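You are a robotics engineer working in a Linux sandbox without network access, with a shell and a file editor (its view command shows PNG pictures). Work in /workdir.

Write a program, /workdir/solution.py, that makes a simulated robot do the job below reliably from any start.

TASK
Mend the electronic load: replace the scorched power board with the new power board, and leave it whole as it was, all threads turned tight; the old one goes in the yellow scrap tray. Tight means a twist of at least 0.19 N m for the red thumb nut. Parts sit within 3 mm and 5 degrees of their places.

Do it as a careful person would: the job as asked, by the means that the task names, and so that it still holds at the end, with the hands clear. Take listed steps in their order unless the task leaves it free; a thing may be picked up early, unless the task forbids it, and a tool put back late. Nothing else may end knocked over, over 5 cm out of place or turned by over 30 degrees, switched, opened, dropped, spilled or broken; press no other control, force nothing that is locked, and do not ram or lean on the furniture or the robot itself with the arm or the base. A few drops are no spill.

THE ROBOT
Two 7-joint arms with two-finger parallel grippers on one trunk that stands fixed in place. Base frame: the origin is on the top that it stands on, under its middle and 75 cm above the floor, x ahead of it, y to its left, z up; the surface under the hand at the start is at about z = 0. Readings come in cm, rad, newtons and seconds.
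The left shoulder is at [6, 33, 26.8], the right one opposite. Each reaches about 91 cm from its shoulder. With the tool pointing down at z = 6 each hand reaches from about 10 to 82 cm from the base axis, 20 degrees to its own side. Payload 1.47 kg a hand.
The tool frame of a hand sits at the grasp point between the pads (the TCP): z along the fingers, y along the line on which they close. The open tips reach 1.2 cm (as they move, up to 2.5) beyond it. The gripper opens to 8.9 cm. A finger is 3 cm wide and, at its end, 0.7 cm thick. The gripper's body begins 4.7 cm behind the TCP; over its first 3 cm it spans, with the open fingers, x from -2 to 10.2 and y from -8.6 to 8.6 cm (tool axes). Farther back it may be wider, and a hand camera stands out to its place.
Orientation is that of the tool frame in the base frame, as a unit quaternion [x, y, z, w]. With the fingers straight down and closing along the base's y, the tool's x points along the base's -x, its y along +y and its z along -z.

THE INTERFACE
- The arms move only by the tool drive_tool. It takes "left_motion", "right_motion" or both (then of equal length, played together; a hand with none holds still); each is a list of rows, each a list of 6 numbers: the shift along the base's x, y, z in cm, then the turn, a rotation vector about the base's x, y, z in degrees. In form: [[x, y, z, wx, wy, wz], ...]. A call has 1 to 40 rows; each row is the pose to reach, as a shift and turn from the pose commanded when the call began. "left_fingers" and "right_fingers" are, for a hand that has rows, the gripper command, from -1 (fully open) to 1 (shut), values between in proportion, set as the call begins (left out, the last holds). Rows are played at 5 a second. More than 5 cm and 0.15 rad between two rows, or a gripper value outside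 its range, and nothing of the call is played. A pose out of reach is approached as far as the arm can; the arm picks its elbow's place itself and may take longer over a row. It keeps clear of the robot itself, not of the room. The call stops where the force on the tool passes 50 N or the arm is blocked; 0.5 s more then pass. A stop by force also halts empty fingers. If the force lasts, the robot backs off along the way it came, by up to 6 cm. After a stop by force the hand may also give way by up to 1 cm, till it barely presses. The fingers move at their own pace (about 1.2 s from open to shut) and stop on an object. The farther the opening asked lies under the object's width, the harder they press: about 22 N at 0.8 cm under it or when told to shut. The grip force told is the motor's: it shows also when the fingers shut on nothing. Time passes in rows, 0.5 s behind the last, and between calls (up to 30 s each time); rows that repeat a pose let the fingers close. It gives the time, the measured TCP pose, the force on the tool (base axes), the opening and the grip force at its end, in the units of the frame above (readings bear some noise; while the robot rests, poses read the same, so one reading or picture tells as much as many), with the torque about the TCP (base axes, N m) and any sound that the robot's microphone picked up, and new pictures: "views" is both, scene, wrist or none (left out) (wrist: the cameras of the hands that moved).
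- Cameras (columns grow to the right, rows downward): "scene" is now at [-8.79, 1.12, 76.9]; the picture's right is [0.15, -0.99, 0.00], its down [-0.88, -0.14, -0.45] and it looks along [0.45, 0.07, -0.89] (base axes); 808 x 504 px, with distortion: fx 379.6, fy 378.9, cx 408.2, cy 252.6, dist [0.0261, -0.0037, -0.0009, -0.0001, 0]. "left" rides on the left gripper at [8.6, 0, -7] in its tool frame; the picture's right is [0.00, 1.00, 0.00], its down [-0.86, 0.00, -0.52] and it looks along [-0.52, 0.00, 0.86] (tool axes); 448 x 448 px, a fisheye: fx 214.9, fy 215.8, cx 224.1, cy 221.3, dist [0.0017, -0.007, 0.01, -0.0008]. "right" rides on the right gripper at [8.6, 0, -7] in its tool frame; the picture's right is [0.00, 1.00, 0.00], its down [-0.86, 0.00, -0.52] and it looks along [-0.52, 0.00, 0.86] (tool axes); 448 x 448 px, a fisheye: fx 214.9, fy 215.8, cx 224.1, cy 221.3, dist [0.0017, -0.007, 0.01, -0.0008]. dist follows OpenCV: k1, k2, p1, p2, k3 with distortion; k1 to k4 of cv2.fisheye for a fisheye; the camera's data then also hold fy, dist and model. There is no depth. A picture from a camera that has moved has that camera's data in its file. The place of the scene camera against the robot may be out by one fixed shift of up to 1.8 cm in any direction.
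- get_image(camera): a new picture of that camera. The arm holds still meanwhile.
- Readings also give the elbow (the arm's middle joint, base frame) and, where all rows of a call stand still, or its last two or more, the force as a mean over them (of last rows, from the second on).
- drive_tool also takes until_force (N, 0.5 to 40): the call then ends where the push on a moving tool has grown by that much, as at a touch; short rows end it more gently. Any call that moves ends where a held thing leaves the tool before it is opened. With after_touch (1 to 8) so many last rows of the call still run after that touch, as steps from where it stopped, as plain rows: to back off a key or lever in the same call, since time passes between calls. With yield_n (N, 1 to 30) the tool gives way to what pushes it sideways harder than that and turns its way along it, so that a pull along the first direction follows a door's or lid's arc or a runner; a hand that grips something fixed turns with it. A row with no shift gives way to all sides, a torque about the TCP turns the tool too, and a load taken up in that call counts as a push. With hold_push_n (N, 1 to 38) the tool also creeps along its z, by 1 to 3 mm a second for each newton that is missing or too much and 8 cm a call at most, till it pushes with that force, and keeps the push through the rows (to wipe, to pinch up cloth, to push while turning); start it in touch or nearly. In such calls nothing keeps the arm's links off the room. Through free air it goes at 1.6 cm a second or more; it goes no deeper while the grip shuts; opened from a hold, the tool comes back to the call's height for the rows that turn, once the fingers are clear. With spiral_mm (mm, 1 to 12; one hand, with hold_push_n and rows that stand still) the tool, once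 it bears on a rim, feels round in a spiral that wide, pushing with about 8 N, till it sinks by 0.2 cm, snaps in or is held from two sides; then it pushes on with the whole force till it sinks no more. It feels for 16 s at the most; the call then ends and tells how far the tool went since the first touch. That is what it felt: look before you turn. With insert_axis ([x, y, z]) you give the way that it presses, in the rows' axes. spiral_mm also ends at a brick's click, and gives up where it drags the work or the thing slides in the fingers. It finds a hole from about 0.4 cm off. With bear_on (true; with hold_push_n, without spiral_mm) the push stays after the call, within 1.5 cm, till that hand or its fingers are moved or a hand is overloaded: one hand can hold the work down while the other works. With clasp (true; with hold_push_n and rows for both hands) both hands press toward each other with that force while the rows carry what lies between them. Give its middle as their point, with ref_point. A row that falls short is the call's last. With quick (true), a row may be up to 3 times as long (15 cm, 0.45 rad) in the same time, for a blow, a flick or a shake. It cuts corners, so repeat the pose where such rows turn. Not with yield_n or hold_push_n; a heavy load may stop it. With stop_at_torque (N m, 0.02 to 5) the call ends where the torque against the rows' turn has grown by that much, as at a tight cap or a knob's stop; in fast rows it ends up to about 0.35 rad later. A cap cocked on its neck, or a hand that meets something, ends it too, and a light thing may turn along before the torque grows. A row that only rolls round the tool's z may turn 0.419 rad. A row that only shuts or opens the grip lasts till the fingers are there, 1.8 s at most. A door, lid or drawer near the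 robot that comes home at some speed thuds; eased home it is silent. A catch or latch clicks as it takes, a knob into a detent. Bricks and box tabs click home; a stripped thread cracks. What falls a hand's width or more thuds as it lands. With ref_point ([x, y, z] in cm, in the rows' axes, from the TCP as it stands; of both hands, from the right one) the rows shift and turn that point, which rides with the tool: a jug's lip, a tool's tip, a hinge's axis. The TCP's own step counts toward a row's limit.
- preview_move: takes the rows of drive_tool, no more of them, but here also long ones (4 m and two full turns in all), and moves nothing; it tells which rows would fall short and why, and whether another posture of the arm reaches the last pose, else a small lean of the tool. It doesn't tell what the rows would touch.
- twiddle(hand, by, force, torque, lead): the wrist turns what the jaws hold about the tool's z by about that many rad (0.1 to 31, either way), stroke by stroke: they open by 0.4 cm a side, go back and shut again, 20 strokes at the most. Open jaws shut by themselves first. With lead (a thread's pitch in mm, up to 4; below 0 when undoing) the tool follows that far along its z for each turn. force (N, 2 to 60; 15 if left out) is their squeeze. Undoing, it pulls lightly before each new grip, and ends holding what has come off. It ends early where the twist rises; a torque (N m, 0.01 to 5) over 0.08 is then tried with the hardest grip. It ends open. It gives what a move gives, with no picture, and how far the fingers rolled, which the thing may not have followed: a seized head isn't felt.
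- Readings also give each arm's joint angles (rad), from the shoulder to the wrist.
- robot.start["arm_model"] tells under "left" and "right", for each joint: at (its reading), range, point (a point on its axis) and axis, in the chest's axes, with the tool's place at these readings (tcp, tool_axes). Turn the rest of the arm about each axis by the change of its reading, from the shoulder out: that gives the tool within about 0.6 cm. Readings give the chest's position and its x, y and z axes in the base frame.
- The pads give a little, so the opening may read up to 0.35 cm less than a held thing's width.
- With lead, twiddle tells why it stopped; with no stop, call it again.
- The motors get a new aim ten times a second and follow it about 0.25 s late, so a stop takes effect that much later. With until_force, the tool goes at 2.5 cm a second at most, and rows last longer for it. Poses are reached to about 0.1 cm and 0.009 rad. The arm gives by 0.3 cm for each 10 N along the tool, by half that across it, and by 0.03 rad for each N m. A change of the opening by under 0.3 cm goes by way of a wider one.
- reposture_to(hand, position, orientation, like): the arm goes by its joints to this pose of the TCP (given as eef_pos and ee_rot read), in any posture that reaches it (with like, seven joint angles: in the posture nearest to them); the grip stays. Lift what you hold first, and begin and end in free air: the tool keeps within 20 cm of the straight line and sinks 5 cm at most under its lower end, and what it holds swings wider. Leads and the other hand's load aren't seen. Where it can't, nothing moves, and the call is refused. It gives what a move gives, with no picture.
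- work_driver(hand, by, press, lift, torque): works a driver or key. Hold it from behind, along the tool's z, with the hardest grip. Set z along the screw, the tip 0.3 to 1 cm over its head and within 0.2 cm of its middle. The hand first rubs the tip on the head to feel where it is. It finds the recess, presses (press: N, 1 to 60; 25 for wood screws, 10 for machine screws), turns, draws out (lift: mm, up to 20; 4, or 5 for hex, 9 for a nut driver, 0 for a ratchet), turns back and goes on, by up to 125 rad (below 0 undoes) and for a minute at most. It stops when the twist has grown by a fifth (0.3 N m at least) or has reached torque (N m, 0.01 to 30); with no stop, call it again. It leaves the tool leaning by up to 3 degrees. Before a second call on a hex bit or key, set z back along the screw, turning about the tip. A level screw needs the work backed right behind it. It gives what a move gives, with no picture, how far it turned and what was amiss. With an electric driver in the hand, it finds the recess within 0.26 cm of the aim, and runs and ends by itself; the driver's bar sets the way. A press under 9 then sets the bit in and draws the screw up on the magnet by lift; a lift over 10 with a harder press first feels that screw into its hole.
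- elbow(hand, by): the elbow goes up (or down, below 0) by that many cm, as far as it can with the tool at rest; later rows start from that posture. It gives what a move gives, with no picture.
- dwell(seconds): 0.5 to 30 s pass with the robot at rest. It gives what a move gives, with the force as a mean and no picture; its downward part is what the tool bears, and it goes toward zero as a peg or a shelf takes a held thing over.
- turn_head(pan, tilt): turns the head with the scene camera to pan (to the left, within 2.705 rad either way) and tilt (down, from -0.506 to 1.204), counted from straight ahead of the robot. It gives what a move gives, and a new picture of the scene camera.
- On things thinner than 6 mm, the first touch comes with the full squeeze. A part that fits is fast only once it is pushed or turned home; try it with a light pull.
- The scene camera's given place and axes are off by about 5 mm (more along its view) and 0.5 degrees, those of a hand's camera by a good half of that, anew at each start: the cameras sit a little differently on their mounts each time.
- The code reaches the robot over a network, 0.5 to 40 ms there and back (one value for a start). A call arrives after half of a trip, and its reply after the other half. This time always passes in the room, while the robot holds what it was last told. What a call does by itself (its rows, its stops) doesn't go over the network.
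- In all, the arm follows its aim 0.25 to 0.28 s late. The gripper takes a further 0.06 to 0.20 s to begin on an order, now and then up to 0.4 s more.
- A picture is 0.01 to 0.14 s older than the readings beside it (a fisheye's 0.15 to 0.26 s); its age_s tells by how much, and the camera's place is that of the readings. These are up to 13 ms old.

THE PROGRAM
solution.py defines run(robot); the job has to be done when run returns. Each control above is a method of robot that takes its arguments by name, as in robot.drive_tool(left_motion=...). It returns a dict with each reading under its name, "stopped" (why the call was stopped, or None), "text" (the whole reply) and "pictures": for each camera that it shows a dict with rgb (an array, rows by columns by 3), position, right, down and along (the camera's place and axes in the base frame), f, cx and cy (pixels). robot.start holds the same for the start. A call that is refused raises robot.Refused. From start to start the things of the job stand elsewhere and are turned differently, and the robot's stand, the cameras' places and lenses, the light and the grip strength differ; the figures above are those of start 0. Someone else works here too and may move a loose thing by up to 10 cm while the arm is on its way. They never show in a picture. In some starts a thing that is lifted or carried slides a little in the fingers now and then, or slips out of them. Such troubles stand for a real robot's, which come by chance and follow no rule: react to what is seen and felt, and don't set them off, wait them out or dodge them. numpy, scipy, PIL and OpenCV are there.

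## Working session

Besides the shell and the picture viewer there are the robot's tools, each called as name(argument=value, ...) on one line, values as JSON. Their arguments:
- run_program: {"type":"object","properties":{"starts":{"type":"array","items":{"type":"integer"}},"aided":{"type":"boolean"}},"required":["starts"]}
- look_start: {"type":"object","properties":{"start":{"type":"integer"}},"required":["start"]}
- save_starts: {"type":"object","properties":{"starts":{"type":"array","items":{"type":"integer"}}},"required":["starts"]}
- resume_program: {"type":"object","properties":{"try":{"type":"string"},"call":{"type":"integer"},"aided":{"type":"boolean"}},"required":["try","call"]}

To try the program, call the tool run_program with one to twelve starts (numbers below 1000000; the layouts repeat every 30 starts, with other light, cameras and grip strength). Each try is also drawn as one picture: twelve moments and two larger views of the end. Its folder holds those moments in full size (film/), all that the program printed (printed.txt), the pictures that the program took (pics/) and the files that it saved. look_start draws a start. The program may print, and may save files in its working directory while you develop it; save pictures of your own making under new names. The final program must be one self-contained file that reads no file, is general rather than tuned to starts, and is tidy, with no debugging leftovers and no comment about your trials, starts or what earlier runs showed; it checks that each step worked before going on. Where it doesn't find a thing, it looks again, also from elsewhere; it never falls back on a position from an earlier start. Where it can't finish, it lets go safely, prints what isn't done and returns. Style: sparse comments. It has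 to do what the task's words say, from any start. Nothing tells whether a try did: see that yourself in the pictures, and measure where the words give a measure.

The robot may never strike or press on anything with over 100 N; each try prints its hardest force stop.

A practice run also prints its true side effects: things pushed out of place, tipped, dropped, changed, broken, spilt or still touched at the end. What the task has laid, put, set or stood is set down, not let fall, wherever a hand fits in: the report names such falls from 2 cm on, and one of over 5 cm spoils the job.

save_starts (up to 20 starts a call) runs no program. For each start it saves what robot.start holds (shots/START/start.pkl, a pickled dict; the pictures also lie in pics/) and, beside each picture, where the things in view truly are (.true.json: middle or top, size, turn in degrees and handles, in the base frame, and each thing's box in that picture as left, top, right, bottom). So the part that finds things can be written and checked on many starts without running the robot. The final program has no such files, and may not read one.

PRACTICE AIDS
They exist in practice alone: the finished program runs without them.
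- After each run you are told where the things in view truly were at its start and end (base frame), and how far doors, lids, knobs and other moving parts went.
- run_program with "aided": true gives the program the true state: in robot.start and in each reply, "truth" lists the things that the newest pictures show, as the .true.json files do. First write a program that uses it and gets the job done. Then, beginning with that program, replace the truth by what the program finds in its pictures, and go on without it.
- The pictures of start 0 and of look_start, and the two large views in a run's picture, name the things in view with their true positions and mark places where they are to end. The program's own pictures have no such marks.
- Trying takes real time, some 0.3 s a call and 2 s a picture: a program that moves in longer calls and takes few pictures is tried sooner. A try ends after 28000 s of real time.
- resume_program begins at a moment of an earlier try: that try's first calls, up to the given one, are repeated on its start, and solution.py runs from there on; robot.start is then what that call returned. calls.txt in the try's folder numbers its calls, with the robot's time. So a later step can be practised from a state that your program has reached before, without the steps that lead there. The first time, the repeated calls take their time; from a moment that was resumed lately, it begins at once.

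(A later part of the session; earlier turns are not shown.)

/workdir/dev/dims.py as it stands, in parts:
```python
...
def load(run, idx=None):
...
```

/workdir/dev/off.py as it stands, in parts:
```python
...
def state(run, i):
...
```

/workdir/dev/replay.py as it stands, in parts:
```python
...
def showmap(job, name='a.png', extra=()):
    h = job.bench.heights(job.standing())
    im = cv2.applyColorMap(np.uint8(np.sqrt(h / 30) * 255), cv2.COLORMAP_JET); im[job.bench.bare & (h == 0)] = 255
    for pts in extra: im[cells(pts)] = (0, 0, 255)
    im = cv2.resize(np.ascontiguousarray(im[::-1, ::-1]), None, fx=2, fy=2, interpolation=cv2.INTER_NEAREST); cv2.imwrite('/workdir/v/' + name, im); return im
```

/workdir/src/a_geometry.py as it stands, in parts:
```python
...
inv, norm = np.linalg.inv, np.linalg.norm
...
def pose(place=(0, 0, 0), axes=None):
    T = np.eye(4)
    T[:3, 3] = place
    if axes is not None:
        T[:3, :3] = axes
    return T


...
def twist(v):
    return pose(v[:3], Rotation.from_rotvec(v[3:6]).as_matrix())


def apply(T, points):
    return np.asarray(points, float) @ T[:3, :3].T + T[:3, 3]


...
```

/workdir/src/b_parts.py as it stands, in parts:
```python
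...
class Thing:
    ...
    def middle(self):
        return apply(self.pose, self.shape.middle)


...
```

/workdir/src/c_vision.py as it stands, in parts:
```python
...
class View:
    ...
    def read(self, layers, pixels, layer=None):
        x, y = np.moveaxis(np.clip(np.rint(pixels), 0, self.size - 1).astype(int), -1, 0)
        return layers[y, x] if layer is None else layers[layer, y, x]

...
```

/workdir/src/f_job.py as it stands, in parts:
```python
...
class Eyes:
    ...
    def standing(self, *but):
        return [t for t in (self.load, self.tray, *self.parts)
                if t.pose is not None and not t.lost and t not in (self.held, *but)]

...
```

View /workdir/v/a.png

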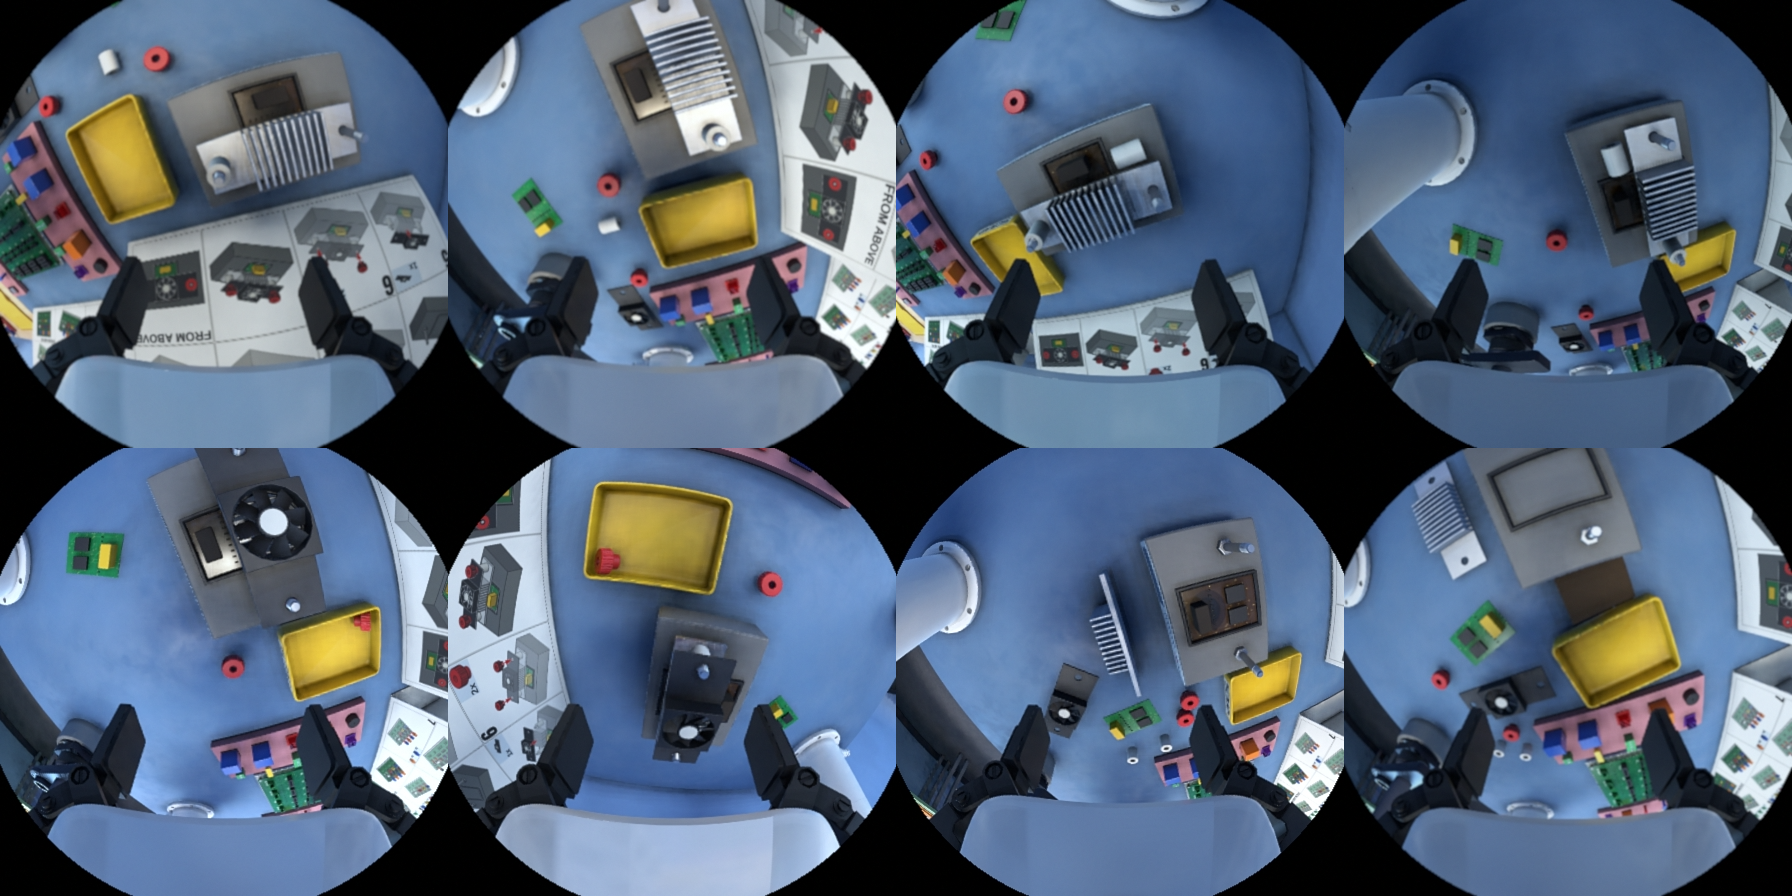

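```bash
cd /workdir; cat > dev/t_lean.py <<'EOF'
exec(open('/workdir/dev/off.py').read())
st, log = pickle.load(open('/workdir/runs/022_start101/log.pkl', 'rb'))
m = st['arm_model']['right']
def joints(q):
    T = pose(st['chest position']); out = []
    for point, axis, at, angle in zip(m['point'], m['axis'], m['at'], q):
        out.append((apply(T, point), T[:3, :3] @ axis))
        T = T @ twist(np.r_[point, np.array(axis) / norm(axis) * (angle - at)]) @ pose(-np.array(point))
    return out
for i, (n, k, r) in enumerate(log):
    if isinstance(r, dict) and (any('leant' in str(a) + str(b) for a, b in r.items()) or i in (185, 186, 187, 188, 189, 190)):
        T = pose(r['right_eef_pos'], Rotation.from_quat(r['right_ee_rot']).as_matrix())
        print(i, [(a, b) for a, b in r.items() if 'leant' in str(a) + str(b)], T[:3, 3], 'z', T[:3, 2], 'x', T[:3, 0], r['right_wrist_force'])
        for p, a in joints(r['right_joint angles'])[3:]: print('    ', p, a, 'in tool', apply(inv(T), p))
job = state('022_start101', 22)
print({t.name: t.middle() for t in job.standing()}); showmap(job)
EOF
python3 dev/t_lean.py | tail -42
```

```text
185 [] [32.33  3.25  3.01] z [-0.  0. -1.] x [-0.63  0.78  0.  ] [0.7, 0.4, -0.7]
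     [ 20.35 -27.15  52.2 ] [-0.74  0.62  0.27] in tool [-15.83 -28.45 -49.27]
     [30.4  -4.14 27.65] [ 0.14  0.54 -0.83] in tool [ -4.41  -6.16 -24.66]
     [30.4  -4.14 27.65] [-0.97  0.26  0.  ] in tool [ -4.41  -6.16 -24.66]
     [32.36  3.23 17.98] [-0.  0. -1.] in tool [  0.04   0.02 -14.97]
186 [] [32.34  3.25  3.02] z [-0.  0. -1.] x [-0.63  0.78  0.  ] [-0.4, -0.3, 0.1]
     [ 20.35 -27.15  52.2 ] [-0.74  0.62  0.27] in tool [-15.82 -28.46 -49.26]
     [30.4  -4.14 27.65] [ 0.14  0.54 -0.83] in tool [ -4.4   -6.16 -24.65]
     [30.4  -4.14 27.65] [-0.97  0.26  0.  ] in tool [ -4.4   -6.16 -24.65]
     [32.36  3.23 17.98] [-0.  0. -1.] in tool [  0.04   0.01 -14.96]
187 [] [32.3   3.19  3.99] z [-0.  0. -1.] x [-0.63  0.78  0.  ] [0.8, -0.9, 1.4]
     [ 19.66 -27.48  52.66] [-0.75  0.61  0.26] in tool [-15.63 -29.14 -48.74]
     [30.17 -4.13 28.63] [ 0.16  0.55 -0.82] in tool [ -4.23  -6.27 -24.66]
     [30.17 -4.13 28.63] [-0.96  0.28  0.  ] in tool [ -4.23  -6.27 -24.66]
     [32.3   3.18 18.94] [-0.  0. -1.] in tool [  0.06  -0.01 -14.95]
261 [('the right wrist leant on something, up to 18 N', '')] [25.18  8.07  2.56] z [-0.15  0.87 -0.47] x [-0.08  0.46  0.88] [0.9, -0.8, 0.0]
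     [ 32.27 -46.86  24.72] [0.3  0.45 0.84] in tool [ -6.24  -2.64 -59.27]
     [ 32.91 -15.94   8.1 ] [-0.19  0.89 -0.4 ] in tool [ -6.78   3.39 -24.68]
     [ 32.91 -15.94   8.1 ] [-0.84 -0.36 -0.4 ] in tool [ -6.78   3.39 -24.68]
     [27.52 -4.95  9.56] [-0.15  0.87 -0.47] in tool [  0.01   0.03 -14.96]
262 [('the right wrist leant on something, up to 27 N', '')] [25.17  8.1   2.69] z [-0.15  0.87 -0.46] x [-0.09  0.46  0.89] [0.5, 0.1, -0.9]
     [ 32.24 -46.9   24.64] [0.3  0.44 0.84] in tool [ -6.21  -2.61 -59.26]
     [ 32.92 -15.92   8.13] [-0.19  0.9  -0.4 ] in tool [ -6.81   3.41 -24.67]
     [ 32.92 -15.92   8.13] [-0.84 -0.36 -0.4 ] in tool [ -6.81   3.41 -24.67]
     [27.51 -4.96  9.66] [-0.15  0.87 -0.46] in tool [  0.02   0.05 -14.98]
263 [('the right wrist leant on something, up to 22 N', '')] [25.26  7.98  5.23] z [-0.15  0.87 -0.47] x [-0.08  0.46  0.88] [0.0, -0.1, -0.2]
     [ 32.31 -46.93  27.37] [0.22 0.45 0.86] in tool [ -6.29  -2.63 -59.23]
     [ 33.23 -15.92  10.92] [-0.19  0.89 -0.42] in tool [ -6.64   3.68 -24.69]
     [ 33.23 -15.92  10.92] [-0.82 -0.38 -0.43] in tool [ -6.64   3.68 -24.69]
     [27.56 -5.06 12.24] [-0.15  0.87 -0.47] in tool [  0.    -0.01 -14.99]
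{'load': array([35.99, 18.96,  4.6 ]), 'scrap tray': array([42.82,  3.78,  1.4 ]), 'new board': array([17.62, 20.93,  0.93]), 'scorched board': array([35.99, 18.96,  5.53]), 'heat sink': array([37.39, 18.95,  6.5 ]), 'left spacer': array([37.43, 24.55,  6.9 ]), 'right spacer': array([37.35, 13.35,  6.9 ]), 'fan': array([37.39, 18.95,  8.99]), 'left nut': array([31.02,  5.88,  0.97]), 'right nut': array([24.9 ,  9.95,  1.26])}
```

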